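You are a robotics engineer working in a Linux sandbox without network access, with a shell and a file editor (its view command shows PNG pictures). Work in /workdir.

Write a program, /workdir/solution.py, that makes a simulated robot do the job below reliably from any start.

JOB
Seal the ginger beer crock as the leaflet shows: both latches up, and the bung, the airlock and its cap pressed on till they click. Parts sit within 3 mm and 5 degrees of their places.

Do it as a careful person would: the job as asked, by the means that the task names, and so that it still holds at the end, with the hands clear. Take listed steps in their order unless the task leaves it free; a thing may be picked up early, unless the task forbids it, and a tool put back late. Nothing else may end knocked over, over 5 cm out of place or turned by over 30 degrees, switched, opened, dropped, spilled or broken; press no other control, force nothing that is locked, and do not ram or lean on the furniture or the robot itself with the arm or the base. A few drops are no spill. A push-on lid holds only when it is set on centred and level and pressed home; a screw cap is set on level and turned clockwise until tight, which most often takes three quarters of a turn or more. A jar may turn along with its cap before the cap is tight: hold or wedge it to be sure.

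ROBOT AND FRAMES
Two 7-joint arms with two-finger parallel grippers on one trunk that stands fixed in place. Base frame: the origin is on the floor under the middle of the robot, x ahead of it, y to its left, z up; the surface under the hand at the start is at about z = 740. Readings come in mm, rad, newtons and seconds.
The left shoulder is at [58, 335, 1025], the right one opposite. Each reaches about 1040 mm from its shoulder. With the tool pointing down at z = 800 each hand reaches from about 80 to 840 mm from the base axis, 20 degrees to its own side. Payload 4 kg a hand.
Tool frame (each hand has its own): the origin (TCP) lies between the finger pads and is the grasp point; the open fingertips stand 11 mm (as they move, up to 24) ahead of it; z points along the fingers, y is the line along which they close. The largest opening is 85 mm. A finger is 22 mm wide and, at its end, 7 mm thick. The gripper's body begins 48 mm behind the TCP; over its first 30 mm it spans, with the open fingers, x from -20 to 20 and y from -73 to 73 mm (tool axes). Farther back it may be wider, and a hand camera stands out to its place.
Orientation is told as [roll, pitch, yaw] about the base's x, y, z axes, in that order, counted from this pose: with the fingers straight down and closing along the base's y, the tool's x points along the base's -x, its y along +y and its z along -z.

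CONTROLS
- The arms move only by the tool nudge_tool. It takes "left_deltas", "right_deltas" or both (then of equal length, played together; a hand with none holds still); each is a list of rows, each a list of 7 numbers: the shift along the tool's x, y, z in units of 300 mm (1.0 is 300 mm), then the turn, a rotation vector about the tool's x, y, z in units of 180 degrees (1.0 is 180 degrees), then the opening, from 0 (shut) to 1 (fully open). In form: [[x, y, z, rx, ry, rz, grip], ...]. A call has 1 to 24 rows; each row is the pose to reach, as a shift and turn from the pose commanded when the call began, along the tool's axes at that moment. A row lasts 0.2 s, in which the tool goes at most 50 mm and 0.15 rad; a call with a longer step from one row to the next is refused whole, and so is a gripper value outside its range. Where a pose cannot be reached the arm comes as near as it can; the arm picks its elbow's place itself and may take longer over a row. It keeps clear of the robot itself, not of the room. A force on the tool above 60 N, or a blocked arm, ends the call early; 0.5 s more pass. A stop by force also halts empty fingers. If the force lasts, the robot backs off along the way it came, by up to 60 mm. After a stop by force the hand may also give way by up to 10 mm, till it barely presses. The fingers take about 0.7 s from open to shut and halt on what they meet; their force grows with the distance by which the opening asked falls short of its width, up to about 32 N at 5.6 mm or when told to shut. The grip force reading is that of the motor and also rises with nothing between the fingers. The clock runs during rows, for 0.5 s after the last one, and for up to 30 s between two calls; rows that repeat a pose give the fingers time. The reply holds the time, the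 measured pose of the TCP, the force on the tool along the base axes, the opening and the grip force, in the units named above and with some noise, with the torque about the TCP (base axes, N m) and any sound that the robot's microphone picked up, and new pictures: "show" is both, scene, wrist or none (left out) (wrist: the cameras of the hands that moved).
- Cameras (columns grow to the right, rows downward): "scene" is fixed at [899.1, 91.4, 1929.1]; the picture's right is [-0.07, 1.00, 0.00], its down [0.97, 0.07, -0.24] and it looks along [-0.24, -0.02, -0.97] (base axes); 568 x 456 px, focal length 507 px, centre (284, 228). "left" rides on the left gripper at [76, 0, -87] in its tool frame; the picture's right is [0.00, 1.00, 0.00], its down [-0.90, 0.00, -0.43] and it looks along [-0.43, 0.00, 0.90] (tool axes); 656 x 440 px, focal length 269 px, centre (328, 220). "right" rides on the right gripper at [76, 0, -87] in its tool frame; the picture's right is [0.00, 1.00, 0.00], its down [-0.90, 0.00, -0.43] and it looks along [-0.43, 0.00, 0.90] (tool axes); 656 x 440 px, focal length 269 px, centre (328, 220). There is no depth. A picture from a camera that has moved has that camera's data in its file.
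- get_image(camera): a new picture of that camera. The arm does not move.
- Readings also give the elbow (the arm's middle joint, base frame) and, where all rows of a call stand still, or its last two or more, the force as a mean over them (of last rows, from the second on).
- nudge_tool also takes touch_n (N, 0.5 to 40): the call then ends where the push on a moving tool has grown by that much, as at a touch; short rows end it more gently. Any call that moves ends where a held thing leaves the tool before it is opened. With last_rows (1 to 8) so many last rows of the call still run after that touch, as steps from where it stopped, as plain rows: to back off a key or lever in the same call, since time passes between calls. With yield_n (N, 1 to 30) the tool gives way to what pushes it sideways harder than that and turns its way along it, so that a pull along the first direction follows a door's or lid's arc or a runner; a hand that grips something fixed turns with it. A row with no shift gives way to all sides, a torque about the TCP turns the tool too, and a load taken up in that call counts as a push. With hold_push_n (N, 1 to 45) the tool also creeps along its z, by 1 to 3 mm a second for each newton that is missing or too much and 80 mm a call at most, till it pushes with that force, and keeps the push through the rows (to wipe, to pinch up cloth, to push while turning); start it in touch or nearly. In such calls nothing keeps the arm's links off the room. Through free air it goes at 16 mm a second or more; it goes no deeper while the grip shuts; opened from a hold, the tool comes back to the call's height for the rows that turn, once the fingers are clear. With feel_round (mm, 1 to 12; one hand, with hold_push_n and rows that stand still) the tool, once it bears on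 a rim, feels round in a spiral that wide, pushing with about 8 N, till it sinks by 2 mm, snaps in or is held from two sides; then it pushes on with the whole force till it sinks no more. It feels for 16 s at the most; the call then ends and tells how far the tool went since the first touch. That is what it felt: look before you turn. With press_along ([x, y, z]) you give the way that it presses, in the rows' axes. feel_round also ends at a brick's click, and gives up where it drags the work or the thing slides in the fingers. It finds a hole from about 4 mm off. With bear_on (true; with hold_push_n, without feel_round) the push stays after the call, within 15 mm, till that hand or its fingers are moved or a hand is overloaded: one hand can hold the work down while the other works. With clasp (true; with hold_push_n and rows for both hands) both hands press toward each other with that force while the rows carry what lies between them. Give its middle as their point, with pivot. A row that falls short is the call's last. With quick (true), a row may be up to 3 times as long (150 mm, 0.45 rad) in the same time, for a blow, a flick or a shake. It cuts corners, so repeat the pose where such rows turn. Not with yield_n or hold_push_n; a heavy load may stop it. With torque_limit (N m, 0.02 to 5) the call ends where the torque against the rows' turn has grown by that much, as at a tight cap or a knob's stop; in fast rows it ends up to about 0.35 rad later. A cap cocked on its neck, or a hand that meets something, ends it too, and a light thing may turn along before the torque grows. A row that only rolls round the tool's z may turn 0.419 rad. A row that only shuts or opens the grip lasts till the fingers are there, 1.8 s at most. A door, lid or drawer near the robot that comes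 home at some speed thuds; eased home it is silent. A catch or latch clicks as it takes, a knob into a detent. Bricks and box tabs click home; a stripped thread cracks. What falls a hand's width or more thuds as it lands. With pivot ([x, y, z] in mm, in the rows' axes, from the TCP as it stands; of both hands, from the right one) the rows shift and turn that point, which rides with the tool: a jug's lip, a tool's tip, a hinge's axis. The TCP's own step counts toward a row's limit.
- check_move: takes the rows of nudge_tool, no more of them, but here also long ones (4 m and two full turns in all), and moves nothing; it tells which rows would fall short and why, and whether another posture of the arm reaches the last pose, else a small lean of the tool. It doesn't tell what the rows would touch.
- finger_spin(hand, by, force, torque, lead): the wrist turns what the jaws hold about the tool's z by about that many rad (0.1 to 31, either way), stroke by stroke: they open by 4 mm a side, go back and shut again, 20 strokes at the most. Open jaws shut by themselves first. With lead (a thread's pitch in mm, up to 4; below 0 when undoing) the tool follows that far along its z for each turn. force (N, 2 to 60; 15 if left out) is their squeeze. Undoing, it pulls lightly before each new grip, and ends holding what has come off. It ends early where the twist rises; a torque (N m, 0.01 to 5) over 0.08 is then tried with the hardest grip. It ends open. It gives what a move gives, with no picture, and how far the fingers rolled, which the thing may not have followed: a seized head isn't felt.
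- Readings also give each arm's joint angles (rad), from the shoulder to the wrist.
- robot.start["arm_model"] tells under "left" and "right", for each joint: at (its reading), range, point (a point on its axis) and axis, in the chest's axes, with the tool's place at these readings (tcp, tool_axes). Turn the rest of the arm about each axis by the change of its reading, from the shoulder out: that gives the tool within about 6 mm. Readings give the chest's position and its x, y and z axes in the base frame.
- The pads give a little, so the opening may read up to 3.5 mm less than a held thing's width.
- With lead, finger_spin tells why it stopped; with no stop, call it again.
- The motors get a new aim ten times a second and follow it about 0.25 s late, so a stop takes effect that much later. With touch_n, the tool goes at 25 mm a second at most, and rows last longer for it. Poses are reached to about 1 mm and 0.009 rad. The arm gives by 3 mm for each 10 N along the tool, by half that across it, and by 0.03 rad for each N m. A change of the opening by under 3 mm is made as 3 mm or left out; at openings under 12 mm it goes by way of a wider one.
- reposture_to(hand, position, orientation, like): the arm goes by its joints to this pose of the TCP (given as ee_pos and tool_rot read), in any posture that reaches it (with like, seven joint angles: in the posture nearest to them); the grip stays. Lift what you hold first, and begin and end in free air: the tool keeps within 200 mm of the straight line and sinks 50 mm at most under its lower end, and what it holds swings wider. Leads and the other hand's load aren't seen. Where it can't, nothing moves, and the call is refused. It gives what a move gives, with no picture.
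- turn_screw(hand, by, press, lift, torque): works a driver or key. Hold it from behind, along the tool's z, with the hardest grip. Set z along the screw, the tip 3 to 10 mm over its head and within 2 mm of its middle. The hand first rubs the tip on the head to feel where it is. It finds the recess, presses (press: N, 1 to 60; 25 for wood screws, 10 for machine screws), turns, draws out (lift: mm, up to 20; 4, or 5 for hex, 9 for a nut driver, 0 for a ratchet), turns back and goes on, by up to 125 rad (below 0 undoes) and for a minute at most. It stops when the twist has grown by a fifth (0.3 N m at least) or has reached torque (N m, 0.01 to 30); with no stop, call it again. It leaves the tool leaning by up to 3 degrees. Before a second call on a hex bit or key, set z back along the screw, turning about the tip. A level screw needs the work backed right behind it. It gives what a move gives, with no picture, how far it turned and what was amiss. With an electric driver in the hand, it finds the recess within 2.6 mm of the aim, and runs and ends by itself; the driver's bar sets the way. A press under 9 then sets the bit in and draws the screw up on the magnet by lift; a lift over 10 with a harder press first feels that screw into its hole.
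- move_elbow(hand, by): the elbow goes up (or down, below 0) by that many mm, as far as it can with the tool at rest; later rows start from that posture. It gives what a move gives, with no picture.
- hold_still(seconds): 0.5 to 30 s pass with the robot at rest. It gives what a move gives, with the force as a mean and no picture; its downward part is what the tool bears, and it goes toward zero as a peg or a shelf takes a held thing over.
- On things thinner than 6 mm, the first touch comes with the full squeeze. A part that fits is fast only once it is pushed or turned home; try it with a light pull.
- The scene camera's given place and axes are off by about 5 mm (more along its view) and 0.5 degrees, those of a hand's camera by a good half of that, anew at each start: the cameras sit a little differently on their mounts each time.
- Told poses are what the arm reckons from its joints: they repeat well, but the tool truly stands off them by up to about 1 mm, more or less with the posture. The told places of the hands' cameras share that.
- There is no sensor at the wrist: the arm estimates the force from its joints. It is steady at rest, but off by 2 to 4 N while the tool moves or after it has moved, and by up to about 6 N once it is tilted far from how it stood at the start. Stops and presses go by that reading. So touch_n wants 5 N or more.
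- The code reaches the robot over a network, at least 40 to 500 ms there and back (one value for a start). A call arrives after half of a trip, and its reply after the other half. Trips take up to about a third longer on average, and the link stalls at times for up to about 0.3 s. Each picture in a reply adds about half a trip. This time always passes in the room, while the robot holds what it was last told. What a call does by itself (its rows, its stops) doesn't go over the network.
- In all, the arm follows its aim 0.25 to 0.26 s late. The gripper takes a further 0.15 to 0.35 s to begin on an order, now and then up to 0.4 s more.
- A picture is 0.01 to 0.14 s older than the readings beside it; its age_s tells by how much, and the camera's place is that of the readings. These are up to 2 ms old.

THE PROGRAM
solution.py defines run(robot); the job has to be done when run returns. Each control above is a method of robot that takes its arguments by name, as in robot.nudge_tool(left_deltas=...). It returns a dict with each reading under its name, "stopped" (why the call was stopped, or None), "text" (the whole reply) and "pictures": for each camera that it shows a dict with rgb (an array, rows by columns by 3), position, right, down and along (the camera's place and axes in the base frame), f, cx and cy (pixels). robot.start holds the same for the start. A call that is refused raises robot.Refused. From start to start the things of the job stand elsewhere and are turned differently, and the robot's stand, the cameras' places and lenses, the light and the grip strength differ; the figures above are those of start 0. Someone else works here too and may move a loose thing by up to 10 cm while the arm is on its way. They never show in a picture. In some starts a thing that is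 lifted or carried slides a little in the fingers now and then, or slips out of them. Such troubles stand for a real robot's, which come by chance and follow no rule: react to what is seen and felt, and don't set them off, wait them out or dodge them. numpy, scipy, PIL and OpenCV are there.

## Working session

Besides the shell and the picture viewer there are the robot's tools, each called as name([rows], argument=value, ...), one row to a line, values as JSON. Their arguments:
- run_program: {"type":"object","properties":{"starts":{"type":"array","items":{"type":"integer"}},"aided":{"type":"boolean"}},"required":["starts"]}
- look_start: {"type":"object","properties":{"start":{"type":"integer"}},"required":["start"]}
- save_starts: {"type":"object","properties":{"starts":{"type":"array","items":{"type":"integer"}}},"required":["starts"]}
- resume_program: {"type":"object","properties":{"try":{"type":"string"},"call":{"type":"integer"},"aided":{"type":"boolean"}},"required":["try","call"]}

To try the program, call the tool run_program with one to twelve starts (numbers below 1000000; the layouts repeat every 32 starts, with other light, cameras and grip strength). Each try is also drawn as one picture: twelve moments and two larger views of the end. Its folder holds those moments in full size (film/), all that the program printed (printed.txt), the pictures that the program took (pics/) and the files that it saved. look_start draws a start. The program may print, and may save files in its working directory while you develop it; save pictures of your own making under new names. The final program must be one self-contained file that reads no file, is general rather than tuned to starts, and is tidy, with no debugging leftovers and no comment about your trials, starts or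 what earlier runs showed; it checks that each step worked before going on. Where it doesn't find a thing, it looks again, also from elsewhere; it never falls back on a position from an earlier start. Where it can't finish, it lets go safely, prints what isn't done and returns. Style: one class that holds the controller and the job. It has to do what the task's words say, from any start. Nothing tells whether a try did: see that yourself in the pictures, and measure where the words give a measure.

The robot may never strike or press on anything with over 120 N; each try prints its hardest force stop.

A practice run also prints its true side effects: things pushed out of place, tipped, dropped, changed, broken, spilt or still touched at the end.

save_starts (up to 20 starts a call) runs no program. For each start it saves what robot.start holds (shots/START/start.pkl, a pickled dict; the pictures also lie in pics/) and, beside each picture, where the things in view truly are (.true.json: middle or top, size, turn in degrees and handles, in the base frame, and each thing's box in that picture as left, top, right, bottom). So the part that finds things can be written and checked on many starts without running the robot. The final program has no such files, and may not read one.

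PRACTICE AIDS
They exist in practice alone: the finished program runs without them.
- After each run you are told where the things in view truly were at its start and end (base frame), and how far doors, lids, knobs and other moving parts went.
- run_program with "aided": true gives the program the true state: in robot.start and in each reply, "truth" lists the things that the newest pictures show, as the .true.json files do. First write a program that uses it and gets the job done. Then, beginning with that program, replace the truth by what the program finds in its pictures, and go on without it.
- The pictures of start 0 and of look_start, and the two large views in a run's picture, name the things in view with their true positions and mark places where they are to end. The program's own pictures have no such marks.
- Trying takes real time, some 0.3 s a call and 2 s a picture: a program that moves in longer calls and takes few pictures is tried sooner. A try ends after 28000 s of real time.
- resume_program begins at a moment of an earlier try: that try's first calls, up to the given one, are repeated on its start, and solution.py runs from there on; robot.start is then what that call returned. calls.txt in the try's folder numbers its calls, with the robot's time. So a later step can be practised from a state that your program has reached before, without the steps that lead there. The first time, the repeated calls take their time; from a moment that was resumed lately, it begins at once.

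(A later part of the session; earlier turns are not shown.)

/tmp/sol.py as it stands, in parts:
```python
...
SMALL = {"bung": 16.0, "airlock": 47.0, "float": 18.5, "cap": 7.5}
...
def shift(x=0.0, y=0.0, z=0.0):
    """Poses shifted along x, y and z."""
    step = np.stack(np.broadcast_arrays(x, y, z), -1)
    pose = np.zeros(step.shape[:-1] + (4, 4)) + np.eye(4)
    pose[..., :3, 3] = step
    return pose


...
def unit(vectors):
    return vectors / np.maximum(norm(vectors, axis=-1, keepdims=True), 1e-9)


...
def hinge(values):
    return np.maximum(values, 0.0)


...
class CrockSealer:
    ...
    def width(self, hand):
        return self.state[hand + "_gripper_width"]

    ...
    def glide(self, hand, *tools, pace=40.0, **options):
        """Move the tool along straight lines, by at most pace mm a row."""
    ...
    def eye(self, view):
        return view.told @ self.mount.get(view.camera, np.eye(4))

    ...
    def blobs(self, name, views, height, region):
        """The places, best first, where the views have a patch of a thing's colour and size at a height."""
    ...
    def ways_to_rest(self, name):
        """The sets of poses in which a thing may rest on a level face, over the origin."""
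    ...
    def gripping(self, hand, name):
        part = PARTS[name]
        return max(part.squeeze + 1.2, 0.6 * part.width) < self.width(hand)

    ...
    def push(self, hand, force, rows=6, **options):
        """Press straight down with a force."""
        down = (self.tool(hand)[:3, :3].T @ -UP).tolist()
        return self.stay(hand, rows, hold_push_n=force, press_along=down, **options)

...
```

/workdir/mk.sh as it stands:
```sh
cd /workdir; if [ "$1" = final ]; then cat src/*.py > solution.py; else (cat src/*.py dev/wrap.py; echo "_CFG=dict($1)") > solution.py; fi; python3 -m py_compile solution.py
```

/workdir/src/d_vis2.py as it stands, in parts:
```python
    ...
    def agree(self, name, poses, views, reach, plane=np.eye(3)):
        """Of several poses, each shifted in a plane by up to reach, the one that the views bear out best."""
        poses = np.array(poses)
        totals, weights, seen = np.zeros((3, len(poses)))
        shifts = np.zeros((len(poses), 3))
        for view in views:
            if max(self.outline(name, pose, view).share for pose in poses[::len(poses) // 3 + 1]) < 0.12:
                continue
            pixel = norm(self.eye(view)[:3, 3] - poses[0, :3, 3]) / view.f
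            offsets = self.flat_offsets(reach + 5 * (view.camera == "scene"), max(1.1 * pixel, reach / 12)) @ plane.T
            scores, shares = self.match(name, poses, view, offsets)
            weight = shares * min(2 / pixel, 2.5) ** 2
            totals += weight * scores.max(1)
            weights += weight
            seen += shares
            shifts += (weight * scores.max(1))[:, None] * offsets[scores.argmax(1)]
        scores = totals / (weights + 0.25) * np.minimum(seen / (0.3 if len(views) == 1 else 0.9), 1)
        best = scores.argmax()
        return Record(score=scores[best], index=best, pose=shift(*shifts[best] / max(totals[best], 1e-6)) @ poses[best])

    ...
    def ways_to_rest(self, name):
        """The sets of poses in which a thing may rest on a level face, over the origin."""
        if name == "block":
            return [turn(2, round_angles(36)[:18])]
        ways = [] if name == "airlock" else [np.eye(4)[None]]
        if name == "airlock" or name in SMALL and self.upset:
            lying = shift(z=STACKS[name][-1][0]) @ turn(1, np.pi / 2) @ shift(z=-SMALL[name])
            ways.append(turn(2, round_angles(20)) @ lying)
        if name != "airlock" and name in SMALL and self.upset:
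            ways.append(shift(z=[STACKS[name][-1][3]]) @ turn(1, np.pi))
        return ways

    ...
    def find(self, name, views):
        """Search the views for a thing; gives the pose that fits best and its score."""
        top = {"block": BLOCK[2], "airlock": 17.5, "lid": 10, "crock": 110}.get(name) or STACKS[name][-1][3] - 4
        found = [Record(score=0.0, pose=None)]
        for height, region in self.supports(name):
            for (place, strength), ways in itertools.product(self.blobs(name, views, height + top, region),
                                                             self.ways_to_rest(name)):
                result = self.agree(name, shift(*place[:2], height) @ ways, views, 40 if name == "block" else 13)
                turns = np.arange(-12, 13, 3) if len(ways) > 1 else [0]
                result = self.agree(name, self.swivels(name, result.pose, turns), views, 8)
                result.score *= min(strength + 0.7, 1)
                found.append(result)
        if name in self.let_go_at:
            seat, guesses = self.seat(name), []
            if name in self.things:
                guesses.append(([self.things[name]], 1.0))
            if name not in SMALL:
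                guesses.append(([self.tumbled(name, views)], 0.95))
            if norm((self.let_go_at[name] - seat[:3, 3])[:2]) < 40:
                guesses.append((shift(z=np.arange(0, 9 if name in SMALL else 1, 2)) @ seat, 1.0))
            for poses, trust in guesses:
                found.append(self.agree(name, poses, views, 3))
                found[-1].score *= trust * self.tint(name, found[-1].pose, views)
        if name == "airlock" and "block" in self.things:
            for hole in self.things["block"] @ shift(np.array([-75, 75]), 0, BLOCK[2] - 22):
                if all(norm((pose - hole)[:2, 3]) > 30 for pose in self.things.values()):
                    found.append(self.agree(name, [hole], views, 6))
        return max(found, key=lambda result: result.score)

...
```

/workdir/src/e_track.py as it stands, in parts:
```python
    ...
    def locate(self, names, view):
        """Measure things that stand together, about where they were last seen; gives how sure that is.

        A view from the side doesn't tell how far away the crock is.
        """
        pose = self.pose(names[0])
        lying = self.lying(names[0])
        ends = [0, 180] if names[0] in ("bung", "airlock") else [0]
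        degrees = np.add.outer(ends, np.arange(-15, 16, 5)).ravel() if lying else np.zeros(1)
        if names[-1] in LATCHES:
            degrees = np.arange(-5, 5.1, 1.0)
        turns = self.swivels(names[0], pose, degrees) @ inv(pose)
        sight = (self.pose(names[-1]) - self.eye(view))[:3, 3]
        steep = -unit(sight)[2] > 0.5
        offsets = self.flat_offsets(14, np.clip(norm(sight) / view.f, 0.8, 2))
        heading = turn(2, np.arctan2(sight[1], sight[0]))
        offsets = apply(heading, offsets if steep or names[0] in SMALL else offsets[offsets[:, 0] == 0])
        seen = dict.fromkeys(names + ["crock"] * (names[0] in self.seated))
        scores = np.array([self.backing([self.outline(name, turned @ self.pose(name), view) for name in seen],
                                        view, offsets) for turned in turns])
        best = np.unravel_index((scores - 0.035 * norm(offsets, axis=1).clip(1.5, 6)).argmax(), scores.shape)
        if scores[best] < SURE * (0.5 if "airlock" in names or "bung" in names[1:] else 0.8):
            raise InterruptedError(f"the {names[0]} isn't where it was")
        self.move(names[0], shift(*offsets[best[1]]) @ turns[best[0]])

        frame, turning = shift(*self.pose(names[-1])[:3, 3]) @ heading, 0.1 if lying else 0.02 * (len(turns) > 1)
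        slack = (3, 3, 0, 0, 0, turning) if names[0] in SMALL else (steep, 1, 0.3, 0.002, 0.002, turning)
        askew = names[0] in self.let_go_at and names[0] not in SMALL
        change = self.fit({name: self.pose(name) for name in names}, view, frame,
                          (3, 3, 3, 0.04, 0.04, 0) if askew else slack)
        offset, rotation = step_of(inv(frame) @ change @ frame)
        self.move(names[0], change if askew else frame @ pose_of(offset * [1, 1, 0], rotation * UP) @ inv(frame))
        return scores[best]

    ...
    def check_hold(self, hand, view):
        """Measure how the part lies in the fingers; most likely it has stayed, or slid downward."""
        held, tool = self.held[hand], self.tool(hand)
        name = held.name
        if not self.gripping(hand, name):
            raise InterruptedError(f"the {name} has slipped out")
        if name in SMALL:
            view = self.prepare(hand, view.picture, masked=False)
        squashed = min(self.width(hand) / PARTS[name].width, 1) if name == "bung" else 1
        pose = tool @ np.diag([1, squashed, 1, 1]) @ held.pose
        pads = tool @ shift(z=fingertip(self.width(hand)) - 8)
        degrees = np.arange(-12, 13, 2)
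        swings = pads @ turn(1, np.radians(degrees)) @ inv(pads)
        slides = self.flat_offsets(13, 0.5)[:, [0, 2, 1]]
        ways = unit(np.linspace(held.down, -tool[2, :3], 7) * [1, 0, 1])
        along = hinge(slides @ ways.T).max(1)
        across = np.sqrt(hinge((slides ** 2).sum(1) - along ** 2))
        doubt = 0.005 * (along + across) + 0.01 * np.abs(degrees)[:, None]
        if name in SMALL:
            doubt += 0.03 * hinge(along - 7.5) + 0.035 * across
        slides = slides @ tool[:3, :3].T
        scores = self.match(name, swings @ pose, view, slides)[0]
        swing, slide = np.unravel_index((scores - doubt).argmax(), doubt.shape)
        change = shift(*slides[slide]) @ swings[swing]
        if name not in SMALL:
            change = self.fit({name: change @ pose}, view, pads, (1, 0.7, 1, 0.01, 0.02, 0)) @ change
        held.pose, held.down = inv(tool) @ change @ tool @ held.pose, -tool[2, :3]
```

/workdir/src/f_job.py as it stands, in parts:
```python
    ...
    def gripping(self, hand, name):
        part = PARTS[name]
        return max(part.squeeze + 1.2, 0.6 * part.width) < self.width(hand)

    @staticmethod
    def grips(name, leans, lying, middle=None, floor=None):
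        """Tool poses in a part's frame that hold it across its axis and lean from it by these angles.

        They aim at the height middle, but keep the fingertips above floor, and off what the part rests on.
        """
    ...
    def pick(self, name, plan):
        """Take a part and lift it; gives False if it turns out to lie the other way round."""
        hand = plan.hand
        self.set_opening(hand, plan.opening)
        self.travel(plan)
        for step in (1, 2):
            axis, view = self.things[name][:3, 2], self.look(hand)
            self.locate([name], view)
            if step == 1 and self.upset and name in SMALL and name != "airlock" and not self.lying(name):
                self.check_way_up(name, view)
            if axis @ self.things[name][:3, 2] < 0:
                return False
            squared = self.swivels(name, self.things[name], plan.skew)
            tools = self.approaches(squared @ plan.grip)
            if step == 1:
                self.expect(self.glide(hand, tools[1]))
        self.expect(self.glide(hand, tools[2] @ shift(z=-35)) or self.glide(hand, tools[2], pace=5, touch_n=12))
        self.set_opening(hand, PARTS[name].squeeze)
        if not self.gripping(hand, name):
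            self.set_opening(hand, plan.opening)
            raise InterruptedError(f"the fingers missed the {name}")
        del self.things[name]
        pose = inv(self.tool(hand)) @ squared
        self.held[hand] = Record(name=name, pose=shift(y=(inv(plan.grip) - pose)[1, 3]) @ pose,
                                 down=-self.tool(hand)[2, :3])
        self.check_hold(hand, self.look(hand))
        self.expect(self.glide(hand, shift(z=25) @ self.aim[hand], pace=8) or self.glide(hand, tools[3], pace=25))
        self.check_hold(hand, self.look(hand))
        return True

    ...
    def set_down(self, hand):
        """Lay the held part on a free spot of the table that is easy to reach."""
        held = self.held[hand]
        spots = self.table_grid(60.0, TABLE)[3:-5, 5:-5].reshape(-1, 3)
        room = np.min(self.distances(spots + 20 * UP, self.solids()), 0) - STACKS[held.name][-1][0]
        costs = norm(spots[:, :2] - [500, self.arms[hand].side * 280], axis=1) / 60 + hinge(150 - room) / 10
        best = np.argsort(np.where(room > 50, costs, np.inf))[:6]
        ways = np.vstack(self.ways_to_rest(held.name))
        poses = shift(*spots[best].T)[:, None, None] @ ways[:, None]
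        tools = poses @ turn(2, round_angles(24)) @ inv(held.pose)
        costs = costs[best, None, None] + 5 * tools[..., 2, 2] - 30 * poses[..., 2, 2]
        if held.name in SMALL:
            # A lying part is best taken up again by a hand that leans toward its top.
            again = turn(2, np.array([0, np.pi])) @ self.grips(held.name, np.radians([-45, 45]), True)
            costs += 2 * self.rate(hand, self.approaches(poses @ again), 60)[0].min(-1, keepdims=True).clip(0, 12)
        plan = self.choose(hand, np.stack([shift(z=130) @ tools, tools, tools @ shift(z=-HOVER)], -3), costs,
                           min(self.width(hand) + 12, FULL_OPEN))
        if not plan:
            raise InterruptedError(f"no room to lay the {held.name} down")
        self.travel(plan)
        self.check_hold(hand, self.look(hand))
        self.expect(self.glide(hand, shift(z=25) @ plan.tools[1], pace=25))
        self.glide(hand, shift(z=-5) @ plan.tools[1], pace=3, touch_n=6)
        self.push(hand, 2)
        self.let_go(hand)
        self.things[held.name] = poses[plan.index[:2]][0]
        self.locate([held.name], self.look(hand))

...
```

```bash
cd /workdir; rm -rf src_bak4; cp -r src src_bak4; cat > /tmp/e1.py <<'EOF'
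from dev.ed import *
rep('''        self.glide(hand, shift(z=-5) @ plan.tools[1], pace=3, touch_n=6)
        self.push(hand, 2)
''','''        self.glide(hand, shift(z=-5) @ plan.tools[1], pace=3, touch_n=6)
        self.feel_hold(hand)
        self.push(hand, 2)
''')
rep('''        return max(part.squeeze + 1.2, 0.6 * part.width) < self.width(hand)
''','''        return max(part.squeeze + 1.2, 0.6 * part.width) < self.width(hand)

    def feel_hold(self, hand):
        name = self.held[hand].name
        if not self.gripping(hand, name):
            raise InterruptedError(f"the {name} has slipped out")
''')
rep('''            if not self.gripping(hand, name):
                raise InterruptedError(f"the {name} has slipped out")
            return (self.tool''','''            self.feel_hold(hand)
            return (self.tool''')
rep('''        if not self.gripping(hand, name):
            raise InterruptedError(f"the {name} has slipped out")
        if name in SMALL:
            view =''','''        self.feel_hold(hand)
        if name in SMALL:
            view =''')
rep('''        if name != "airlock" and name in SMALL and self.upset:
            ways.append''','''        if name in SMALL and self.upset:
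            ways.append''')
rep('''            for (place, strength), ways in itertools.product(self.blobs(name, views, height + top, region),
                                                             self.ways_to_rest(name)):
''','''            for (place, strength), (unusual, ways) in itertools.product(self.blobs(name, views, height + top, region),
                                                                        enumerate(self.ways_to_rest(name))):
''')
rep('''                result.score *= min(strength + 0.7, 1)
''','''                result.score *= min(strength + 0.7, 1) * (0.88 if unusual and name not in self.let_go_at else 1)
''')
rep('''        A view from the side doesn't tell how far away the crock is.
        """
        pose = self.pose(names[0])
        lying = self.lying(names[0])
        ends = [0, 180] if names[0] in ("bung", "airlock") else [0]
''','''        A view from the side doesn't tell how far away they are.
        """
        pose, lying = self.pose(names[0]), self.lying(names[0])
        sight = (self.pose(names[-1]) - self.eye(view))[:3, 3]
        steep = -unit(sight)[2] > 0.5
        ends = [0, 180] if steep and names[0] in ("bung", "airlock") else [0]
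''')
rep('''        sight = (self.pose(names[-1]) - self.eye(view))[:3, 3]
        steep = -unit(sight)[2] > 0.5
        offsets = self.flat''','''        offsets = self.flat''')
rep('''offsets if steep or names[0] in SMALL else offsets[offsets[:, 0] == 0])''','''offsets if steep else offsets[offsets[:, 0] == 0])''')
rep('''        slack = (3, 3, 0, 0, 0, turning) if names[0]''','''        slack = (3 * steep, 3, 0, 0, 0, turning) if names[0]''')
rep('''            doubt += 0.03 * hinge(along - 7.5) + 0.035 * across
''','''            doubt += (0.03 * hinge(along - 7.5) + 0.06 * np.minimum(across, 3)
                      + 0.02 * np.minimum(np.abs(degrees), 4)[:, None])
''')
EOF
PYTHONPATH=. python3 /tmp/e1.py; sh mk.sh ""; cat t29.py; cat lg.sh; ls runs | tail -5
```

```text
import pickle,glob,sys,numpy as np
for d in sorted(sum((glob.glob('runs/'+a) for a in sys.argv[1:]),[])):
    S=pickle.load(open(d+'/shots.pkl','rb')); out=[]; last=None
    for i,x in enumerate(S):
        T=x['T']
        if 'float' in T and 'airlock' in T and 920<T['float']['centre'][2]<955 and np.hypot(*np.subtract(T['float']['centre'],T['airlock']['centre'])[:2])<8:
            held=[h.name[0] for h in x['snap']['held'].values() if h]
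            e=tuple(int(a) for a in np.subtract(T['float']['centre'],T['airlock']['centre']))+(T['float']['tilt'],T['airlock']['tilt'])
            if e!=last: out.append(f'{i}{"".join(held)}:{e}'); last=e
    if out: print(d[5:],' '.join(out).replace(', ',','))
# usage: lg.sh run_dir
grep -v -e take_in -e "recover None" /workdir/runs/$1/log.txt | sed -e "s/stopped in row [0-9]* ([a-z]* hand): //; s/the force on the tool changed.*/TOUCH/; s/{'touch_n': \([0-9]*\)}/t\1/; s/'hold_push_n': /push/; s/ tilt 0.0\/0//; s/nudge //" | cut -c1-150
028_start31
029_start28
030_start53
031_start31
032_start28
```

run_program(starts=[76,77,78,79,80,81,82,83,84,85,86,87], aided=true)

```text
start 76: the program ran to its end; ended at 609 s after 199 calls; force stops 0; side effects: none; picture: runs/033_start76/film.png
truly, at the start (base frame, mm): stoneware crock middle [654.0, -21.0, 799.0], turned -74.0 degrees; sealing ring middle [851.0, -359.0, 756.0], turned -97.0 degrees; crock lid middle [674.0, 320.0, 757.0], turned -8.0 degrees; airlock float middle [625.0, -207.0, 787.0], turned -85.0 degrees; rubber bung middle [575.0, -211.0, 783.0], turned -85.0 degrees; airlock middle [805.0, 111.0, 757.0], turned -103.0 degrees; airlock cap middle [670.0, -203.0, 776.0], turned -85.0 degrees; left crock latch middle [619.0, 99.0, 821.0], turned to 100.0 degrees (shut 0.0, open 100.0); right crock latch middle [688.0, -141.0, 821.0], turned to 100.0 degrees (shut 0.0, open 100.0); wooden parts block middle [650.0, -205.0, 754.0], turned -85.0 degrees
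truly, at the end (base frame, mm): stoneware crock middle [654.0, -21.0, 799.0], turned -74.0 degrees; sealing ring middle [652.0, -19.0, 853.0], turned -72.0 degrees; crock lid middle [674.0, 320.0, 757.0], turned -8.0 degrees; airlock float middle [625.0, -207.0, 787.0], turned -85.0 degrees; rubber bung middle [575.0, -211.0, 783.0], turned -85.0 degrees; airlock middle [805.0, 111.0, 757.0], turned -103.0 degrees; airlock cap middle [670.0, -203.0, 776.0], turned -85.0 degrees; left crock latch middle [619.0, 99.0, 821.0], turned to 100.0 degrees (shut 0.0, open 100.0)
truly, parts that move: left crock latch turns from 0 (shut) to 100 (open) degrees: 100 at the start, 100 to 100 on the way, 100 at the end; right crock latch turns from 0 (shut) to 100 (open) degrees: 100 at the start, 100 to 100 on the way, 100 at the end
ring: the ring doesn't sit right
ring: the ring is out of reach
ring: the ring is out of reach
ring: the ring is out of reach
ring: the ring is out of reach
ring: the ring is out of reach
ring: the ring is out of reach
Not done: ring, lid, first latch, second latch, bung, airlock, float, cap.

start 77: the program ran to its end; ended at 353 s after 214 calls; force stops 0; side effects: none; picture: runs/033_start77/film.png
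truly, at the start (base frame, mm): stoneware crock middle [570.0, 39.0, 799.0], turned -92.0 degrees; sealing ring middle [767.0, -346.0, 756.0], turned -94.0 degrees; crock lid middle [580.0, 283.0, 757.0], turned -106.0 degrees; airlock float middle [646.0, -146.0, 787.0], turned -75.0 degrees; rubber bung middle [598.0, -159.0, 783.0], turned -75.0 degrees; airlock middle [761.0, -12.0, 757.0], turned 170.0 degrees; airlock cap middle [690.0, -135.0, 776.0], turned -75.0 degrees; right crock latch middle [565.0, -85.0, 821.0], turned to 100.0 degrees (shut 0.0, open 100.0); left crock latch middle [575.0, 164.0, 821.0], turned to 100.0 degrees (shut 0.0, open 100.0); wooden parts block middle [671.0, -140.0, 754.0], turned -75.0 degrees; wooden cross rest middle [767.0, -346.0, 746.0], turned -94.0 degrees
truly, at the end (base frame, mm): stoneware crock middle [572.0, 41.0, 799.0], turned -93.0 degrees; sealing ring middle [571.0, 42.0, 848.0], turned -67.0 degrees; crock lid middle [571.0, 40.0, 869.0], turned -151.0 degrees; rubber bung middle [571.0, 40.0, 886.0], turned -59.0 degrees; airlock middle [571.0, 40.0, 914.0], turned -59.0 degrees; airlock cap middle [572.0, 40.0, 946.0], turned -60.0 degrees; left crock latch middle [576.0, 129.0, 859.0], turned to -0.0 degrees (shut 0.0, open 100.0); right crock latch middle [568.0, -48.0, 859.0], turned to -0.0 degrees (shut 0.0, open 100.0)
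truly, parts that move: right crock latch turns from 0 (shut) to 100 (open) degrees: 100 at the start, -0 to 100 on the way, -0 at the end; left crock latch turns from 0 (shut) to 100 (open) degrees: 100 at the start, -0 to 100 on the way, -0 at the end
The crock is sealed.

start 78: the program ran to its end; ended at 312 s after 199 calls; force stops 0; side effects: none; picture: runs/033_start78/film.png
truly, at the start (base frame, mm): stoneware crock middle [656.0, -120.0, 799.0], turned -102.0 degrees; sealing ring middle [845.0, -485.0, 756.0], turned -83.0 degrees; crock lid middle [612.0, 119.0, 757.0], turned 174.0 degrees; airlock float middle [768.0, -316.0, 787.0], turned -93.0 degrees; rubber bung middle [718.0, -313.0, 783.0], turned -93.0 degrees; airlock middle [572.0, -293.0, 757.0], turned -42.0 degrees; airlock cap middle [813.0, -319.0, 776.0], turned -93.0 degrees; right crock latch middle [629.0, -241.0, 821.0], turned to 100.0 degrees (shut 0.0, open 100.0); left crock latch middle [682.0, 2.0, 821.0], turned to 100.0 degrees (shut 0.0, open 100.0); wooden parts block middle [793.0, -318.0, 754.0], turned -93.0 degrees
truly, at the end (base frame, mm): stoneware crock middle [655.0, -119.0, 799.0], turned -102.0 degrees; sealing ring middle [656.0, -120.0, 848.0], turned -17.0 degrees; crock lid middle [654.0, -119.0, 869.0], turned 145.0 degrees; airlock float middle [655.0, -118.0, 925.0], turned -81.0 degrees; rubber bung middle [655.0, -119.0, 886.0], turned -78.0 degrees; airlock middle [655.0, -119.0, 914.0], turned 119.0 degrees; airlock cap middle [655.0, -119.0, 946.0], turned -79.0 degrees; right crock latch middle [637.0, -206.0, 859.0], turned to -0.0 degrees (shut 0.0, open 100.0)
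truly, parts that move: right crock latch turns from 0 (shut) to 100 (open) degrees: 100 at the start, -0 to 100 on the way, -0 at the end; left crock latch turns from 0 (shut) to 100 (open) degrees: 100 at the start, -0 to 100 on the way, -0 at the end
The crock is sealed.

start 79: the program ran to its end; ended at 432 s after 242 calls; force stops 0; side effects: none; picture: runs/033_start79/film.png
truly, at the start (base frame, mm): stoneware crock middle [511.0, -134.0, 799.0], turned 150.0 degrees; sealing ring middle [613.0, -493.0, 756.0], turned -98.0 degrees; crock lid middle [489.0, 158.0, 757.0], turned -175.0 degrees; airlock float middle [560.0, -325.0, 787.0], turned -81.0 degrees; rubber bung middle [511.0, -333.0, 783.0], turned -81.0 degrees; airlock middle [681.0, -173.0, 757.0], turned -176.0 degrees; airlock cap middle [605.0, -318.0, 776.0], turned -81.0 degrees; right crock latch middle [403.0, -72.0, 821.0], turned to 100.0 degrees (shut 0.0, open 100.0); left crock latch middle [619.0, -197.0, 821.0], turned to 100.0 degrees (shut 0.0, open 100.0); wooden parts block middle [585.0, -321.0, 754.0], turned -81.0 degrees; wooden cross rest middle [613.0, -493.0, 746.0], turned -98.0 degrees
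truly, at the end (base frame, mm): stoneware crock middle [513.0, -137.0, 799.0], turned 148.0 degrees; sealing ring middle [514.0, -136.0, 848.0], turned -67.0 degrees; crock lid middle [515.0, -138.0, 869.0], turned 139.0 degrees; airlock float middle [515.0, -137.0, 925.0], turned -48.0 degrees; rubber bung middle [515.0, -138.0, 886.0], turned -56.0 degrees; airlock middle [515.0, -138.0, 914.0], turned 104.0 degrees; airlock cap middle [515.0, -138.0, 946.0], turned -66.0 degrees; right crock latch middle [438.0, -91.0, 859.0], turned to -0.0 degrees (shut 0.0, open 100.0); left crock latch middle [589.0, -184.0, 859.0], turned to -0.0 degrees (shut 0.0, open 100.0); wooden parts block middle [585.0, -322.0, 754.0], turned -81.0 degrees
truly, parts that move: right crock latch turns from 0 (shut) to 100 (open) degrees: 100 at the start, -0 to 100 on the way, -0 at the end; left crock latch turns from 0 (shut) to 100 (open) degrees: 100 at the start, -0 to 100 on the way, -0 at the end
The crock is sealed.

start 80: the program ran to its end; ended at 374 s after 230 calls; force stops 0; side effects: none; picture: runs/033_start80/film.png
truly, at the start (base frame, mm): stoneware crock middle [675.0, -19.0, 799.0], turned 109.0 degrees; sealing ring middle [838.0, -443.0, 756.0], turned -84.0 degrees; crock lid middle [639.0, 241.0, 757.0], turned 9.0 degrees; airlock float middle [630.0, -280.0, 787.0], turned -94.0 degrees; rubber bung middle [580.0, -276.0, 783.0], turned -94.0 degrees; airlock middle [588.0, -196.0, 757.0], turned -1.0 degrees; airlock cap middle [674.0, -284.0, 776.0], turned -94.0 degrees; right crock latch middle [634.0, 98.0, 821.0], turned to 100.0 degrees (shut 0.0, open 100.0)
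truly, at the end (base frame, mm): stoneware crock middle [677.0, -20.0, 799.0], turned 108.0 degrees; crock lid middle [679.0, -19.0, 869.0], turned -23.0 degrees; rubber bung middle [679.0, -19.0, 886.0], turned -74.0 degrees; airlock middle [679.0, -19.0, 914.0], turned -135.0 degrees; airlock cap middle [679.0, -19.0, 946.0], turned -64.0 degrees
truly, parts that move: right crock latch turns from 0 (shut) to 100 (open) degrees: 100 at the start, -0 to 100 on the way, -0 at the end; left crock latch turns from 0 (shut) to 100 (open) degrees: 100 at the start, -0 to 100 on the way, -0 at the end
The crock is sealed.

start 81: the program ran to its end; ended at 569 s after 218 calls; force stops 0; side effects: none; picture: runs/033_start81/film.png
truly, at the start (base frame, mm): stoneware crock middle [629.0, -55.0, 799.0], turned 8.0 degrees; sealing ring middle [576.0, -516.0, 756.0], turned -83.0 degrees; crock lid middle [623.0, 211.0, 757.0], turned 115.0 degrees; airlock float middle [514.0, -271.0, 787.0], turned -109.0 degrees; rubber bung middle [467.0, -254.0, 783.0], turned -109.0 degrees; airlock middle [753.0, -326.0, 757.0], turned -38.0 degrees; airlock cap middle [557.0, -285.0, 776.0], turned -109.0 degrees; wooden parts block middle [538.0, -279.0, 754.0], turned -109.0 degrees; left crock latch middle [505.0, -73.0, 821.0], turned to 100.0 degrees (shut 0.0, open 100.0); wooden cross rest middle [576.0, -516.0, 746.0], turned -83.0 degrees; right crock latch middle [752.0, -37.0, 821.0], turned to 100.0 degrees (shut 0.0, open 100.0)
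truly, at the end (base frame, mm): stoneware crock middle [629.0, -55.0, 799.0], turned 8.0 degrees; sealing ring middle [629.0, -56.0, 848.0], turned 86.0 degrees; crock lid middle [623.0, 211.0, 757.0], turned 115.0 degrees; airlock float middle [514.0, -271.0, 787.0], turned -109.0 degrees; rubber bung middle [467.0, -254.0, 783.0], turned -109.0 degrees; airlock cap middle [557.0, -285.0, 776.0], turned -109.0 degrees; left crock latch middle [505.0, -73.0, 821.0], turned to 100.0 degrees (shut 0.0, open 100.0); wooden parts block middle [538.0, -279.0, 754.0], turned -109.0 degrees
truly, parts that move: left crock latch turns from 0 (shut) to 100 (open) degrees: 100 at the start, 100 to 100 on the way, 100 at the end; right crock latch turns from 0 (shut) to 100 (open) degrees: 100 at the start, 100 to 100 on the way, 100 at the end
ring: stopped (right hand): the held thing left the tool; the commanded pose is now the measured one
ring: the ring doesn't sit right
ring: the ring is out of reach
ring: the crock isn't to be seen
ring: the crock isn't to be seen
ring: the crock isn't to be seen
ring: the ring is out of reach
Not done: ring, lid, first latch, second latch, bung, airlock, float, cap.

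start 82: the program ran to its end; ended at 358 s after 242 calls; force stops 0; side effects: none; picture: runs/033_start82/film.png
truly, at the start (base frame, mm): stoneware crock middle [684.0, -71.0, 799.0], turned -59.0 degrees; sealing ring middle [718.0, -429.0, 756.0], turned -96.0 degrees; crock lid middle [767.0, 208.0, 757.0], turned -128.0 degrees; airlock float middle [739.0, -272.0, 787.0], turned -89.0 degrees; rubber bung middle [689.0, -273.0, 783.0], turned -89.0 degrees; airlock middle [508.0, -270.0, 757.0], turned 111.0 degrees; airlock cap middle [784.0, -270.0, 776.0], turned -89.0 degrees; left crock latch middle [621.0, 36.0, 821.0], turned to 100.0 degrees (shut 0.0, open 100.0); right crock latch middle [748.0, -178.0, 821.0], turned to 100.0 degrees (shut 0.0, open 100.0); wooden parts block middle [764.0, -271.0, 754.0], turned -89.0 degrees
truly, at the end (base frame, mm): stoneware crock middle [685.0, -71.0, 799.0], turned -60.0 degrees; sealing ring middle [685.0, -70.0, 848.0], turned -68.0 degrees; crock lid middle [685.0, -71.0, 869.0], turned -157.0 degrees; airlock float middle [685.0, -70.0, 925.0], turned -71.0 degrees; rubber bung middle [685.0, -71.0, 886.0], turned -75.0 degrees; airlock middle [685.0, -71.0, 914.0], turned -90.0 degrees; airlock cap middle [685.0, -71.0, 946.0], turned -74.0 degrees
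truly, parts that move: left crock latch turns from 0 (shut) to 100 (open) degrees: 100 at the start, -0 to 100 on the way, -0 at the end; right crock latch turns from 0 (shut) to 100 (open) degrees: 100 at the start, -0 to 100 on the way, -0 at the end
airlock: the airlock isn't where it was
The crock is sealed.

start 83: the program ran to its end; ended at 380 s after 225 calls; force stops 0; side effects: none; picture: runs/033_start83/film.png
truly, at the start (base frame, mm): stoneware crock middle [536.0, -15.0, 799.0], turned 134.0 degrees; sealing ring middle [592.0, -474.0, 756.0], turned -90.0 degrees; crock lid middle [618.0, 286.0, 757.0], turned -51.0 degrees; airlock float middle [582.0, -228.0, 787.0], turned -93.0 degrees; rubber bung middle [532.0, -226.0, 783.0], turned -93.0 degrees; airlock middle [716.0, -119.0, 757.0], turned -68.0 degrees; airlock cap middle [627.0, -230.0, 776.0], turned -93.0 degrees; right crock latch middle [451.0, 76.0, 821.0], turned to 100.0 degrees (shut 0.0, open 100.0); left crock latch middle [622.0, -105.0, 821.0], turned to 100.0 degrees (shut 0.0, open 100.0); wooden parts block middle [607.0, -229.0, 754.0], turned -93.0 degrees; wooden cross rest middle [592.0, -474.0, 746.0], turned -90.0 degrees
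truly, at the end (base frame, mm): stoneware crock middle [538.0, -17.0, 799.0], turned 134.0 degrees; sealing ring middle [538.0, -17.0, 848.0], turned -46.0 degrees; crock lid middle [537.0, -17.0, 869.0], turned -96.0 degrees; rubber bung middle [537.0, -17.0, 886.0], turned -78.0 degrees; airlock middle [538.0, -17.0, 914.0], turned -104.0 degrees; airlock cap middle [538.0, -17.0, 946.0], turned -63.0 degrees; right crock latch middle [477.0, 47.0, 859.0], turned to -0.0 degrees (shut 0.0, open 100.0); left crock latch middle [599.0, -82.0, 859.0], turned to -0.0 degrees (shut 0.0, open 100.0); wooden parts block middle [607.0, -230.0, 754.0], turned -93.0 degrees
truly, parts that move: right crock latch turns from 0 (shut) to 100 (open) degrees: 100 at the start, -0 to 100 on the way, -0 at the end; left crock latch turns from 0 (shut) to 100 (open) degrees: 100 at the start, -0 to 100 on the way, -0 at the end
The crock is sealed.

start 84: the program ran to its end; ended at 443 s after 278 calls; force stops 0; side effects: none; picture: runs/033_start84/film.png
truly, at the start (base frame, mm): stoneware crock middle [641.0, 22.0, 799.0], turned 118.0 degrees; sealing ring middle [616.0, -408.0, 756.0], turned -107.0 degrees; crock lid middle [711.0, 310.0, 757.0], turned -76.0 degrees; airlock float middle [654.0, -227.0, 787.0], turned -85.0 degrees; rubber bung middle [604.0, -231.0, 783.0], turned -85.0 degrees; airlock middle [820.0, -364.0, 757.0], turned -3.0 degrees; airlock cap middle [698.0, -223.0, 776.0], turned -85.0 degrees; right crock latch middle [581.0, 132.0, 821.0], turned to 100.0 degrees (shut 0.0, open 100.0); left crock latch middle [700.0, -88.0, 821.0], turned to 100.0 degrees (shut 0.0, open 100.0); wooden parts block middle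 [679.0, -225.0, 754.0], turned -85.0 degrees; wooden cross rest middle [616.0, -408.0, 746.0], turned -107.0 degrees
truly, at the end (base frame, mm): stoneware crock middle [641.0, 22.0, 799.0], turned 118.0 degrees; sealing ring middle [640.0, 22.0, 848.0], turned -49.0 degrees; crock lid middle [640.0, 21.0, 869.0], turned -107.0 degrees; airlock float middle [640.0, 22.0, 925.0], turned -85.0 degrees; rubber bung middle [640.0, 21.0, 886.0], turned -56.0 degrees; airlock middle [640.0, 22.0, 914.0], turned 45.0 degrees; airlock cap middle [640.0, 22.0, 946.0], turned -55.0 degrees; right crock latch middle [599.0, 100.0, 859.0], turned to -0.0 degrees (shut 0.0, open 100.0)
truly, parts that move: right crock latch turns from 0 (shut) to 100 (open) degrees: 100 at the start, -0 to 100 on the way, -0 at the end; left crock latch turns from 0 (shut) to 100 (open) degrees: 100 at the start, -0 to 100 on the way, -0 at the end
ring: stopped in row 8 (right hand): the force on the tool changed by as much as was asked; the commanded pose now lies on the row's line, as far along as the tool got
airlock: the airlock isn't where it was
airlock: the airlock isn't where it was
The crock is sealed.

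start 85: the program ran to its end; ended at 418 s after 238 calls; force stops 0; side effects: none; picture: runs/033_start85/film.png
truly, at the start (base frame, mm): stoneware crock middle [621.0, 16.0, 799.0], turned -64.0 degrees; sealing ring middle [641.0, -346.0, 756.0], turned -85.0 degrees; crock lid middle [533.0, 305.0, 757.0], turned 66.0 degrees; airlock float middle [696.0, -181.0, 787.0], turned -91.0 degrees; rubber bung middle [646.0, -180.0, 783.0], turned -91.0 degrees; airlock middle [754.0, 219.0, 757.0], turned -35.0 degrees; airlock cap middle [741.0, -182.0, 776.0], turned -91.0 degrees; left crock latch middle [567.0, 128.0, 821.0], turned to 100.0 degrees (shut 0.0, open 100.0); right crock latch middle [676.0, -96.0, 821.0], turned to 100.0 degrees (shut 0.0, open 100.0); wooden cross rest middle [641.0, -346.0, 746.0], turned -85.0 degrees; wooden parts block middle [721.0, -182.0, 754.0], turned -91.0 degrees
truly, at the end (base frame, mm): stoneware crock middle [624.0, 15.0, 799.0], turned -65.0 degrees; sealing ring middle [623.0, 14.0, 848.0], turned 7.0 degrees; crock lid middle [626.0, 14.0, 869.0], turned 4.0 degrees; airlock float middle [627.0, 14.0, 925.0], turned -75.0 degrees; rubber bung middle [626.0, 14.0, 886.0], turned -76.0 degrees; airlock middle [626.0, 13.0, 914.0], turned 90.0 degrees; airlock cap middle [626.0, 13.0, 946.0], turned -61.0 degrees; left crock latch middle [586.0, 95.0, 859.0], turned to -0.0 degrees (shut 0.0, open 100.0)
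truly, parts that move: left crock latch turns from 0 (shut) to 100 (open) degrees: 100 at the start, -0 to 100 on the way, -0 at the end; right crock latch turns from 0 (shut) to 100 (open) degrees: 100 at the start, -0 to 100 on the way, -0 at the end
The crock is sealed.

start 86: the program ran to its end; ended at 413 s after 281 calls; force stops 0; side effects: none; picture: runs/033_start86/film.png
truly, at the start (base frame, mm): stoneware crock middle [684.0, -146.0, 799.0], turned 163.0 degrees; sealing ring middle [729.0, -551.0, 756.0], turned -89.0 degrees; crock lid middle [508.0, 87.0, 757.0], turned 172.0 degrees; airlock float middle [610.0, -340.0, 787.0], turned -90.0 degrees; rubber bung middle [560.0, -340.0, 783.0], turned -90.0 degrees; airlock middle [514.0, -411.0, 757.0], turned 129.0 degrees; airlock cap middle [655.0, -340.0, 776.0], turned -90.0 degrees; right crock latch middle [565.0, -110.0, 821.0], turned to 100.0 degrees (shut 0.0, open 100.0); left crock latch middle [803.0, -183.0, 821.0], turned to 100.0 degrees (shut 0.0, open 100.0)
truly, at the end (base frame, mm): stoneware crock middle [686.0, -147.0, 799.0], turned 162.0 degrees; sealing ring middle [686.0, -147.0, 848.0], turned -30.0 degrees; crock lid middle [688.0, -147.0, 869.0], turned 95.0 degrees; airlock float middle [689.0, -146.0, 925.0], turned -73.0 degrees; rubber bung middle [688.0, -147.0, 886.0], turned -76.0 degrees; airlock middle [688.0, -147.0, 914.0], turned -121.0 degrees; airlock cap middle [688.0, -147.0, 946.0], turned -75.0 degrees; right crock latch middle [602.0, -120.0, 859.0], turned to -0.0 degrees (shut 0.0, open 100.0)
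truly, parts that move: right crock latch turns from 0 (shut) to 100 (open) degrees: 100 at the start, -0 to 100 on the way, -0 at the end; left crock latch turns from 0 (shut) to 100 (open) degrees: 100 at the start, -0 to 100 on the way, -0 at the end
airlock: the airlock doesn't go in
The crock is sealed.

start 87: the program ran to its end; ended at 314 s after 219 calls; force stops 0; side effects: none; picture: runs/033_start87/film.png
truly, at the start (base frame, mm): stoneware crock middle [505.0, -59.0, 799.0], turned 177.0 degrees; sealing ring middle [695.0, -392.0, 756.0], turned -97.0 degrees; crock lid middle [707.0, 368.0, 757.0], turned -128.0 degrees; airlock float middle [635.0, -213.0, 787.0], turned -90.0 degrees; rubber bung middle [585.0, -213.0, 783.0], turned -90.0 degrees; airlock middle [434.0, -293.0, 757.0], turned -132.0 degrees; airlock cap middle [680.0, -213.0, 776.0], turned -90.0 degrees; right crock latch middle [381.0, -53.0, 821.0], turned to 100.0 degrees (shut 0.0, open 100.0); wooden parts block middle [660.0, -213.0, 754.0], turned -90.0 degrees; left crock latch middle [630.0, -66.0, 821.0], turned to 100.0 degrees (shut 0.0, open 100.0); wooden cross rest middle [695.0, -392.0, 746.0], turned -97.0 degrees
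truly, at the end (base frame, mm): stoneware crock middle [506.0, -58.0, 799.0], turned 177.0 degrees; sealing ring middle [506.0, -58.0, 848.0], turned -54.0 degrees; crock lid middle [507.0, -56.0, 869.0], turned 172.0 degrees; rubber bung middle [507.0, -56.0, 886.0], turned -73.0 degrees; airlock middle [506.0, -56.0, 914.0], turned 179.0 degrees; airlock cap middle [506.0, -56.0, 946.0], turned -60.0 degrees; right crock latch middle [417.0, -53.0, 859.0], turned to -0.0 degrees (shut 0.0, open 100.0); left crock latch middle [594.0, -63.0, 859.0], turned to -0.0 degrees (shut 0.0, open 100.0)
truly, parts that move: right crock latch turns from 0 (shut) to 100 (open) degrees: 100 at the start, -0 to 100 on the way, -0 at the end; left crock latch turns from 0 (shut) to 100 (open) degrees: 100 at the start, -0 to 100 on the way, -0 at the end
The crock is sealed.
```

```bash
cd /workdir; sh lg.sh 033_start76 | head -50; grep take_in runs/033_start76/log.txt | grep -e ring -e crock | head -20
```

```text
[0 t0] ===== ring cpu 0
[22 t55] #6 locate crock 0.89 652.3 -21.0 740.0 err -1.7 -0.0 -0.1
[22 t55] #7 locate crock 0.89 650.9 -20.6 740.0 err -3.1 0.4 -0.1
[22 t55] #8 locate crock 0.81 651.5 -18.3 740.0 err -2.5 2.7 -0.1
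[22 t55] #9 locate crock 0.81 651.3 -18.6 740.0 err -2.7 2.4 -0.1
[22 t55] #10 locate crock 0.82 651.0 -20.1 740.0 err -3.0 0.9 -0.1
[22 t55] #11 locate crock 0.89 652.2 -21.0 740.0 err -1.8 -0.0 -0.1
[22 t55] calibrate right 0.4 1.8 0.0 0.23 -0.59 0.00 dz 0.9 err -1.7 1.4 -0.1
[22 t55] pick ring right cost 16.0 lean 20 open 30
[25 t64] #12 locate ring 0.69 855.2 -363.2 740.0 err 4.2 -4.2 -12.0
[27 t66] #13 locate ring 0.62 855.2 -362.8 740.0 err 4.2 -3.8 -12.0
[29 t70]    r t12 [829.1, -291.9, 769.1] F [-2, -2, 3] w 30.1  
[31 t72] #14 hold ring 0.78 d -1.5 0.1 -10.7 w 8.8 err -0.8 0.1 -2.4 tilt 0.2/0 true -0.3 76.1 11.1
[34 t76] #15 hold ring 0.94 d 0.5 -0.1 0.6 w 8.8 err 0.0 0.1 -2.1 tilt 0.4/0 true -0.6 75.8 11.7
[36 t80] #16 hold ring 0.91 d -0.0 0.9 -0.5 w 8.8 err -0.4 -0.8 -1.7 tilt 3.6/3 true 0.0 76.2 11.9
[36 t80] #16 locate crock 0.86 652.1 -19.9 740.0 err -1.9 1.1 -0.1
[39 t83] #17 hold ring 0.91 d -0.6 -0.2 0.2 w 8.8 err -0.6 -0.3 -2.0 tilt 3.6/3 true -0.7 76.5 11.7
[39 t83] #17 locate crock 0.85 651.9 -19.9 740.0 err -2.1 1.1 -0.1
[41 t87]    r t7 [596.3, 31.7, 885.1] F [0, 0, -2] w 8.8  
[42 t87] #18 locate crock 0.84 652.6 -20.7 740.0 err -1.4 0.3 -0.1
[46 t93] #19 confirm ring 0.87 1.00 
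[199 t609] END cpu 207.073154293
[9 t27] take_in crock 0.66 651 -16 740 err -3.1 4.8 -0.1 tilt 0.0/0
[9 t27] take_in ring 0.74 856 -364 740 err 5.4 -5.3 -12.0 tilt 0.0/0
[57 t115] take_in crock 0.43 649 -38 740 err -5.1 -16.9 -0.1 tilt 0.0/0
[57 t115] take_in ring 0.84 650 -16 849 err -2.2 3.5 0.2 tilt 2.7/4
[59 t126] take_in ring 0.91 650 -16 849 err -2.6 3.0 0.2 tilt 2.7/4
[67 t144] take_in crock 0.40 658 -44 740 err 3.9 -22.7 -0.1 tilt 0.0/0
[67 t144] take_in ring 0.77 652 -14 846 err -0.5 4.6 -2.7 tilt 2.2/4
[69 t155] take_in crock 0.33 659 -43 740 err 4.7 -21.6 -0.1 tilt 0.0/0
[71 t160] take_in crock 0.33 656 -42 740 err 2.2 -20.6 -0.1 tilt 0.0/0
[74 t169] take_in crock 0.33 656 -42 740 err 1.6 -20.6 -0.1 tilt 0.0/0
[77 t179] take_in crock 0.33 656 -42 740 err 1.6 -20.6 -0.1 tilt 0.0/0
[79 t186] take_in crock 0.31 657 9 740 err 2.5 29.7 -0.1 tilt 0.0/0
[81 t194] take_in crock 0.29 654 -42 740 err -0.4 -21.5 -0.1 tilt 0.0/0
[84 t205] take_in crock 0.30 652 -41 740 err -2.1 -20.0 -0.1 tilt 0.0/0
[87 t217] take_in crock 0.30 652 -41 740 err -2.1 -20.0 -0.1 tilt 0.0/0
[90 t230] take_in ring 0.74 648 -16 844 err -3.8 3.3 -4.6 tilt 3.5/4
[98 t251] take_in crock 0.41 657 -45 740 err 3.1 -23.8 -0.1 tilt 0.0/0
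[98 t251] take_in ring 0.77 652 -15 846 err 0.0 4.3 -2.9 tilt 2.2/4
[100 t262] take_in crock 0.36 648 -39 740 err -5.7 -18.5 -0.1 tilt 0.0/0
[102 t267] take_in crock 0.40 647 -40 740 err -7.1 -19.5 -0.1 tilt 0.0/0
```

```bash
cd /workdir; sh lg.sh 033_start81 | head -50; grep take_in runs/033_start81/log.txt | grep -e ring -e crock | head -30
```

```text
[0 t0] ===== ring cpu 1
[25 t52] #7 locate crock 0.79 628.1 -54.1 740.0 err -0.9 0.9 -0.1
[25 t52] #8 locate crock 0.83 628.1 -54.1 740.0 err -0.9 0.9 -0.1
[25 t52] #9 locate crock 0.73 628.5 -54.5 740.0 err -0.5 0.5 -0.1
[25 t52] #10 locate crock 0.71 628.7 -54.1 740.0 err -0.3 0.9 -0.1
[25 t52] #11 locate crock 0.69 628.0 -53.8 740.0 err -1.0 1.2 -0.1
[25 t52] #12 locate crock 0.74 627.7 -54.2 740.0 err -1.3 0.8 -0.1
[25 t52] calibrate right 0.2 1.6 3.4 -0.03 0.15 -0.40 dz 0.9 err -0.9 0.5 -0.1
[25 t52] pick ring right cost 9.7 lean 0 open 30
[28 t61] #13 locate ring 0.87 576.1 -515.7 752.0 err 0.1 0.3 0.0
[30 t63] #14 locate ring 0.88 575.7 -515.3 752.0 err -0.3 0.7 0.0
[32 t67]    r t12 [613.8, -449.6, 775.5] F [-1, -1, 1] w 30.0  
[34 t68] #15 hold ring 0.85 d -3.0 -0.8 0.2 w 6.3 err -0.4 1.1 -0.2 tilt 0.1/0 true -2.7 75.7 20.4
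[37 t71] #16 hold ring 0.92 d 0.3 -0.1 0.4 w 6.3 err -0.2 0.8 -0.0 tilt 0.1/0 true -2.8 75.5 21.0
[38 t74]    repos r  [630.2, -26.7, 935.4] F [-1, 1, -1] w 0.0  stopped (right hand): the held thing left the tool; the commanded pose is now the meas
[51 t104] pick ring right cost 9.1 lean 10 open 30
[54 t110] #22 locate ring 0.83 666.9 -224.2 753.7 err -1.7 -0.5 -1.3 tilt 11.6/169
[56 t111] #23 locate ring 0.89 666.4 -224.1 753.9 err -2.3 -0.5 -1.2 tilt 10.9/169
[58 t114]    r t12 [684.2, -293.3, 787.8] F [1, 1, 1] w 30.0  
[60 t116] #24 hold ring 0.87 d -0.3 0.5 -0.7 w 6.3 err -2.6 0.3 -0.5 tilt 11.0/169 true 2.2 -74.1 20.3
[63 t119] #25 hold ring 0.91 d 0.5 0.1 0.4 w 6.3 err -2.0 0.7 -0.8 tilt 11.5/169 true 2.0 -73.8 20.4
[66 t122] #26 hold ring 0.86 d -0.9 -0.6 4.3 w 6.3 err -1.7 -0.2 -0.4 tilt 3.8/176 true 0.9 -75.1 25.2
[66 t122] #26 locate crock 0.82 627.6 -54.8 740.0 err -1.4 0.2 -0.1
[69 t125] #27 hold ring 0.86 d 0.1 0.6 0.4 w 6.3 err -1.3 0.1 -0.9 tilt 3.2/177 true 0.7 -74.4 25.0
[69 t125] #27 locate crock 0.78 627.3 -54.8 740.0 err -1.7 0.2 -0.1
[71 t128]    r t7 [660.4, -121.0, 884.3] F [-2, -1, 2] w 6.3  
[72 t128] #28 locate crock 0.79 627.4 -55.0 740.0 err -1.6 -0.0 -0.1
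[76 t133] #29 confirm ring 0.79 1.00 
[218 t569] END cpu 216.221942798
[10 t24] take_in crock 0.66 632 -60 740 err 3.3 -4.6 -0.1 tilt 0.0/0
[10 t24] take_in ring 0.78 578 -520 752 err 1.6 -4.0 0.0 tilt 0.0/0
[49 t92] take_in crock 0.73 630 -58 740 err 1.1 -3.3 -0.1 tilt 0.0/0
[49 t92] take_in ring 0.77 668 -223 758 err -0.3 0.5 2.8 tilt 13.4/169
[51 t104] take_in ring 0.82 668 -223 758 err -0.9 0.5 2.8 tilt 13.4/169
[87 t152] take_in crock 0.38 619 -43 740 err -9.6 11.8 -0.1 tilt 0.0/0
[87 t152] take_in ring 0.72 628 -57 849 err -0.8 -1.0 4.8 tilt 0.7/180
[89 t166] take_in crock 0.35 620 -45 740 err -9.3 10.5 -0.1 tilt 0.0/0
[91 t170] take_in crock 0.32 619 -41 740 err -9.5 14.3 -0.1 tilt 0.0/0
[93 t176] take_in crock 0.32 619 -41 740 err -9.6 14.2 -0.1 tilt 0.0/0
[97 t191] take_in crock 0.32 619 -41 740 err -9.6 14.2 -0.1 tilt 0.0/0
[99 t198] take_in crock 0.34 621 -43 740 err -7.9 12.0 -0.1 tilt 0.0/0
[102 t213] take_in crock 0.34 621 -43 740 err -7.9 12.0 -0.1 tilt 0.0/0
[105 t226] take_in crock 0.34 621 -43 740 err -7.9 12.0 -0.1 tilt 0.0/0
[108 t236] take_in ring 0.78 629 -56 849 err -0.1 -0.5 4.8 tilt 0.7/180
[116 t253] take_in crock 0.35 615 -38 740 err -14.1 17.4 -0.1 tilt 0.0/0
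[116 t253] take_in ring 0.67 627 -58 847 err -2.2 -1.7 2.9 tilt 0.8/180
[118 t263] take_in crock 0.32 617 -38 740 err -12.4 16.7 -0.1 tilt 0.0/0
[120 t269] take_in crock 0.28 619 -38 740 err -9.9 17.2 -0.1 tilt 0.0/0
[123 t278] take_in crock 0.28 619 -38 740 err -9.9 17.2 -0.1 tilt 0.0/0
[126 t288] take_in crock 0.28 619 -38 740 err -9.9 17.2 -0.1 tilt 0.0/0
[129 t295] take_in crock 0.25 621 -32 740 err -8.5 22.8 -0.1 tilt 0.0/0
[132 t305] take_in crock 0.25 621 -32 740 err -8.5 22.9 -0.1 tilt 0.0/0
[135 t316] take_in crock 0.25 621 -32 740 err -8.5 22.9 -0.1 tilt 0.0/0
[145 t334] take_in crock 0.35 615 -38 740 err -14.1 17.5 -0.1 tilt 0.0/0
[145 t334] take_in ring 0.69 628 -58 846 err -1.4 -2.2 2.1 tilt 0.6/180
[147 t345] take_in crock 0.33 620 -37 740 err -9.2 17.8 -0.1 tilt 0.0/0
[149 t350] take_in crock 0.31 619 -36 740 err -9.5 19.4 -0.1 tilt 0.0/0
[151 t357] take_in crock 0.31 619 -36 740 err -10.1 19.5 -0.1 tilt 0.0/0
[154 t366] take_in crock 0.31 619 -36 740 err -10.1 19.5 -0.1 tilt 0.0/0
```

```bash
cd /workdir; cat dev/rv.py; python3 -m dev.rv 033_start76 12 13 17 19 raw; cp m.png m1.png;  python3 -m dev.rv 033_start81 27 28 29 30 raw
```

```text
from dev.vt import *
import copy
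m=load_sol()
def load(d):
    d=glob.glob('/workdir/runs/'+d)[0]
    S=pickle.load(open(d+'/shots.pkl','rb')); start=pickle.load(open(d+'/start.pkl','rb'))
    for x in S: x['pic']['rgb']=cv2.imdecode(x['pic']['rgb'],-1)
    if 'calibrated' in S[0]['snap']:
        import re,os
        f='/tmp/mt_'+os.path.basename(d)
        if not os.path.exists(f):
            MT={}; RA=make(m,start).raised
            for k in re.finditer(r'\[(\d+) t\d+\] calibrate (\w+)',open(d+'/log.txt').read()):
                I=[i for i,x in enumerate(S) if x['n']<=int(k[1])][-6:]
                s,_=at(start,S,I[0]); s.mount={}; s.fit_mount(k[2],[mkview(s,S[i]) for i in I]); MT.update(s.mount); RA[k[2]]=s.raised[k[2]]
            pickle.dump((MT,RA),open(f,'wb'))
        MT,RA=pickle.load(open(f,'rb'))
        for x in S: x['snap'].update(mount=MT,raised=RA)
    return start,S
def at(start,S,i):
    [S[i]["snap"].get("let_go_at",{}).pop(n,None) for n in S[i]["snap"]["seated"]]
    s=make(m,start); vars(s).update(copy.deepcopy(S[i]['snap'])); s.mount={k:v for k,v in s.mount.items() if v.ndim==2}; return s,mkview(s,S[i])
def items(s,v): return list({k:p for k,p in s.things.items() if k!='rest'}.items())+list(v.carried.items())+[(n,s.latch_pose(n,a)) for n,a in s.latches.items()]
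def label(im,t): cv2.putText(im,str(t),(5,18),0,.6,(255,255,0),2); return im
def mid(n,p): return (p@[0,0,m.STACKS[n][-1][3]/2,1])[:3]
if __name__=='__main__':
    I=[]; k=1; raw=False
    for a in sys.argv[1:]:
        if '_' in a: start,S=load(a); continue
        if a=='raw': raw=not raw; continue
        s,v=at(start,S,int(a)); I.append(label(draw(s,v,[] if raw else items(s,v),mask=False),a))
    mont(I,'m.png',3 if len(I)>4 else 2,.9 if len(I)>4 else 1.2)
```

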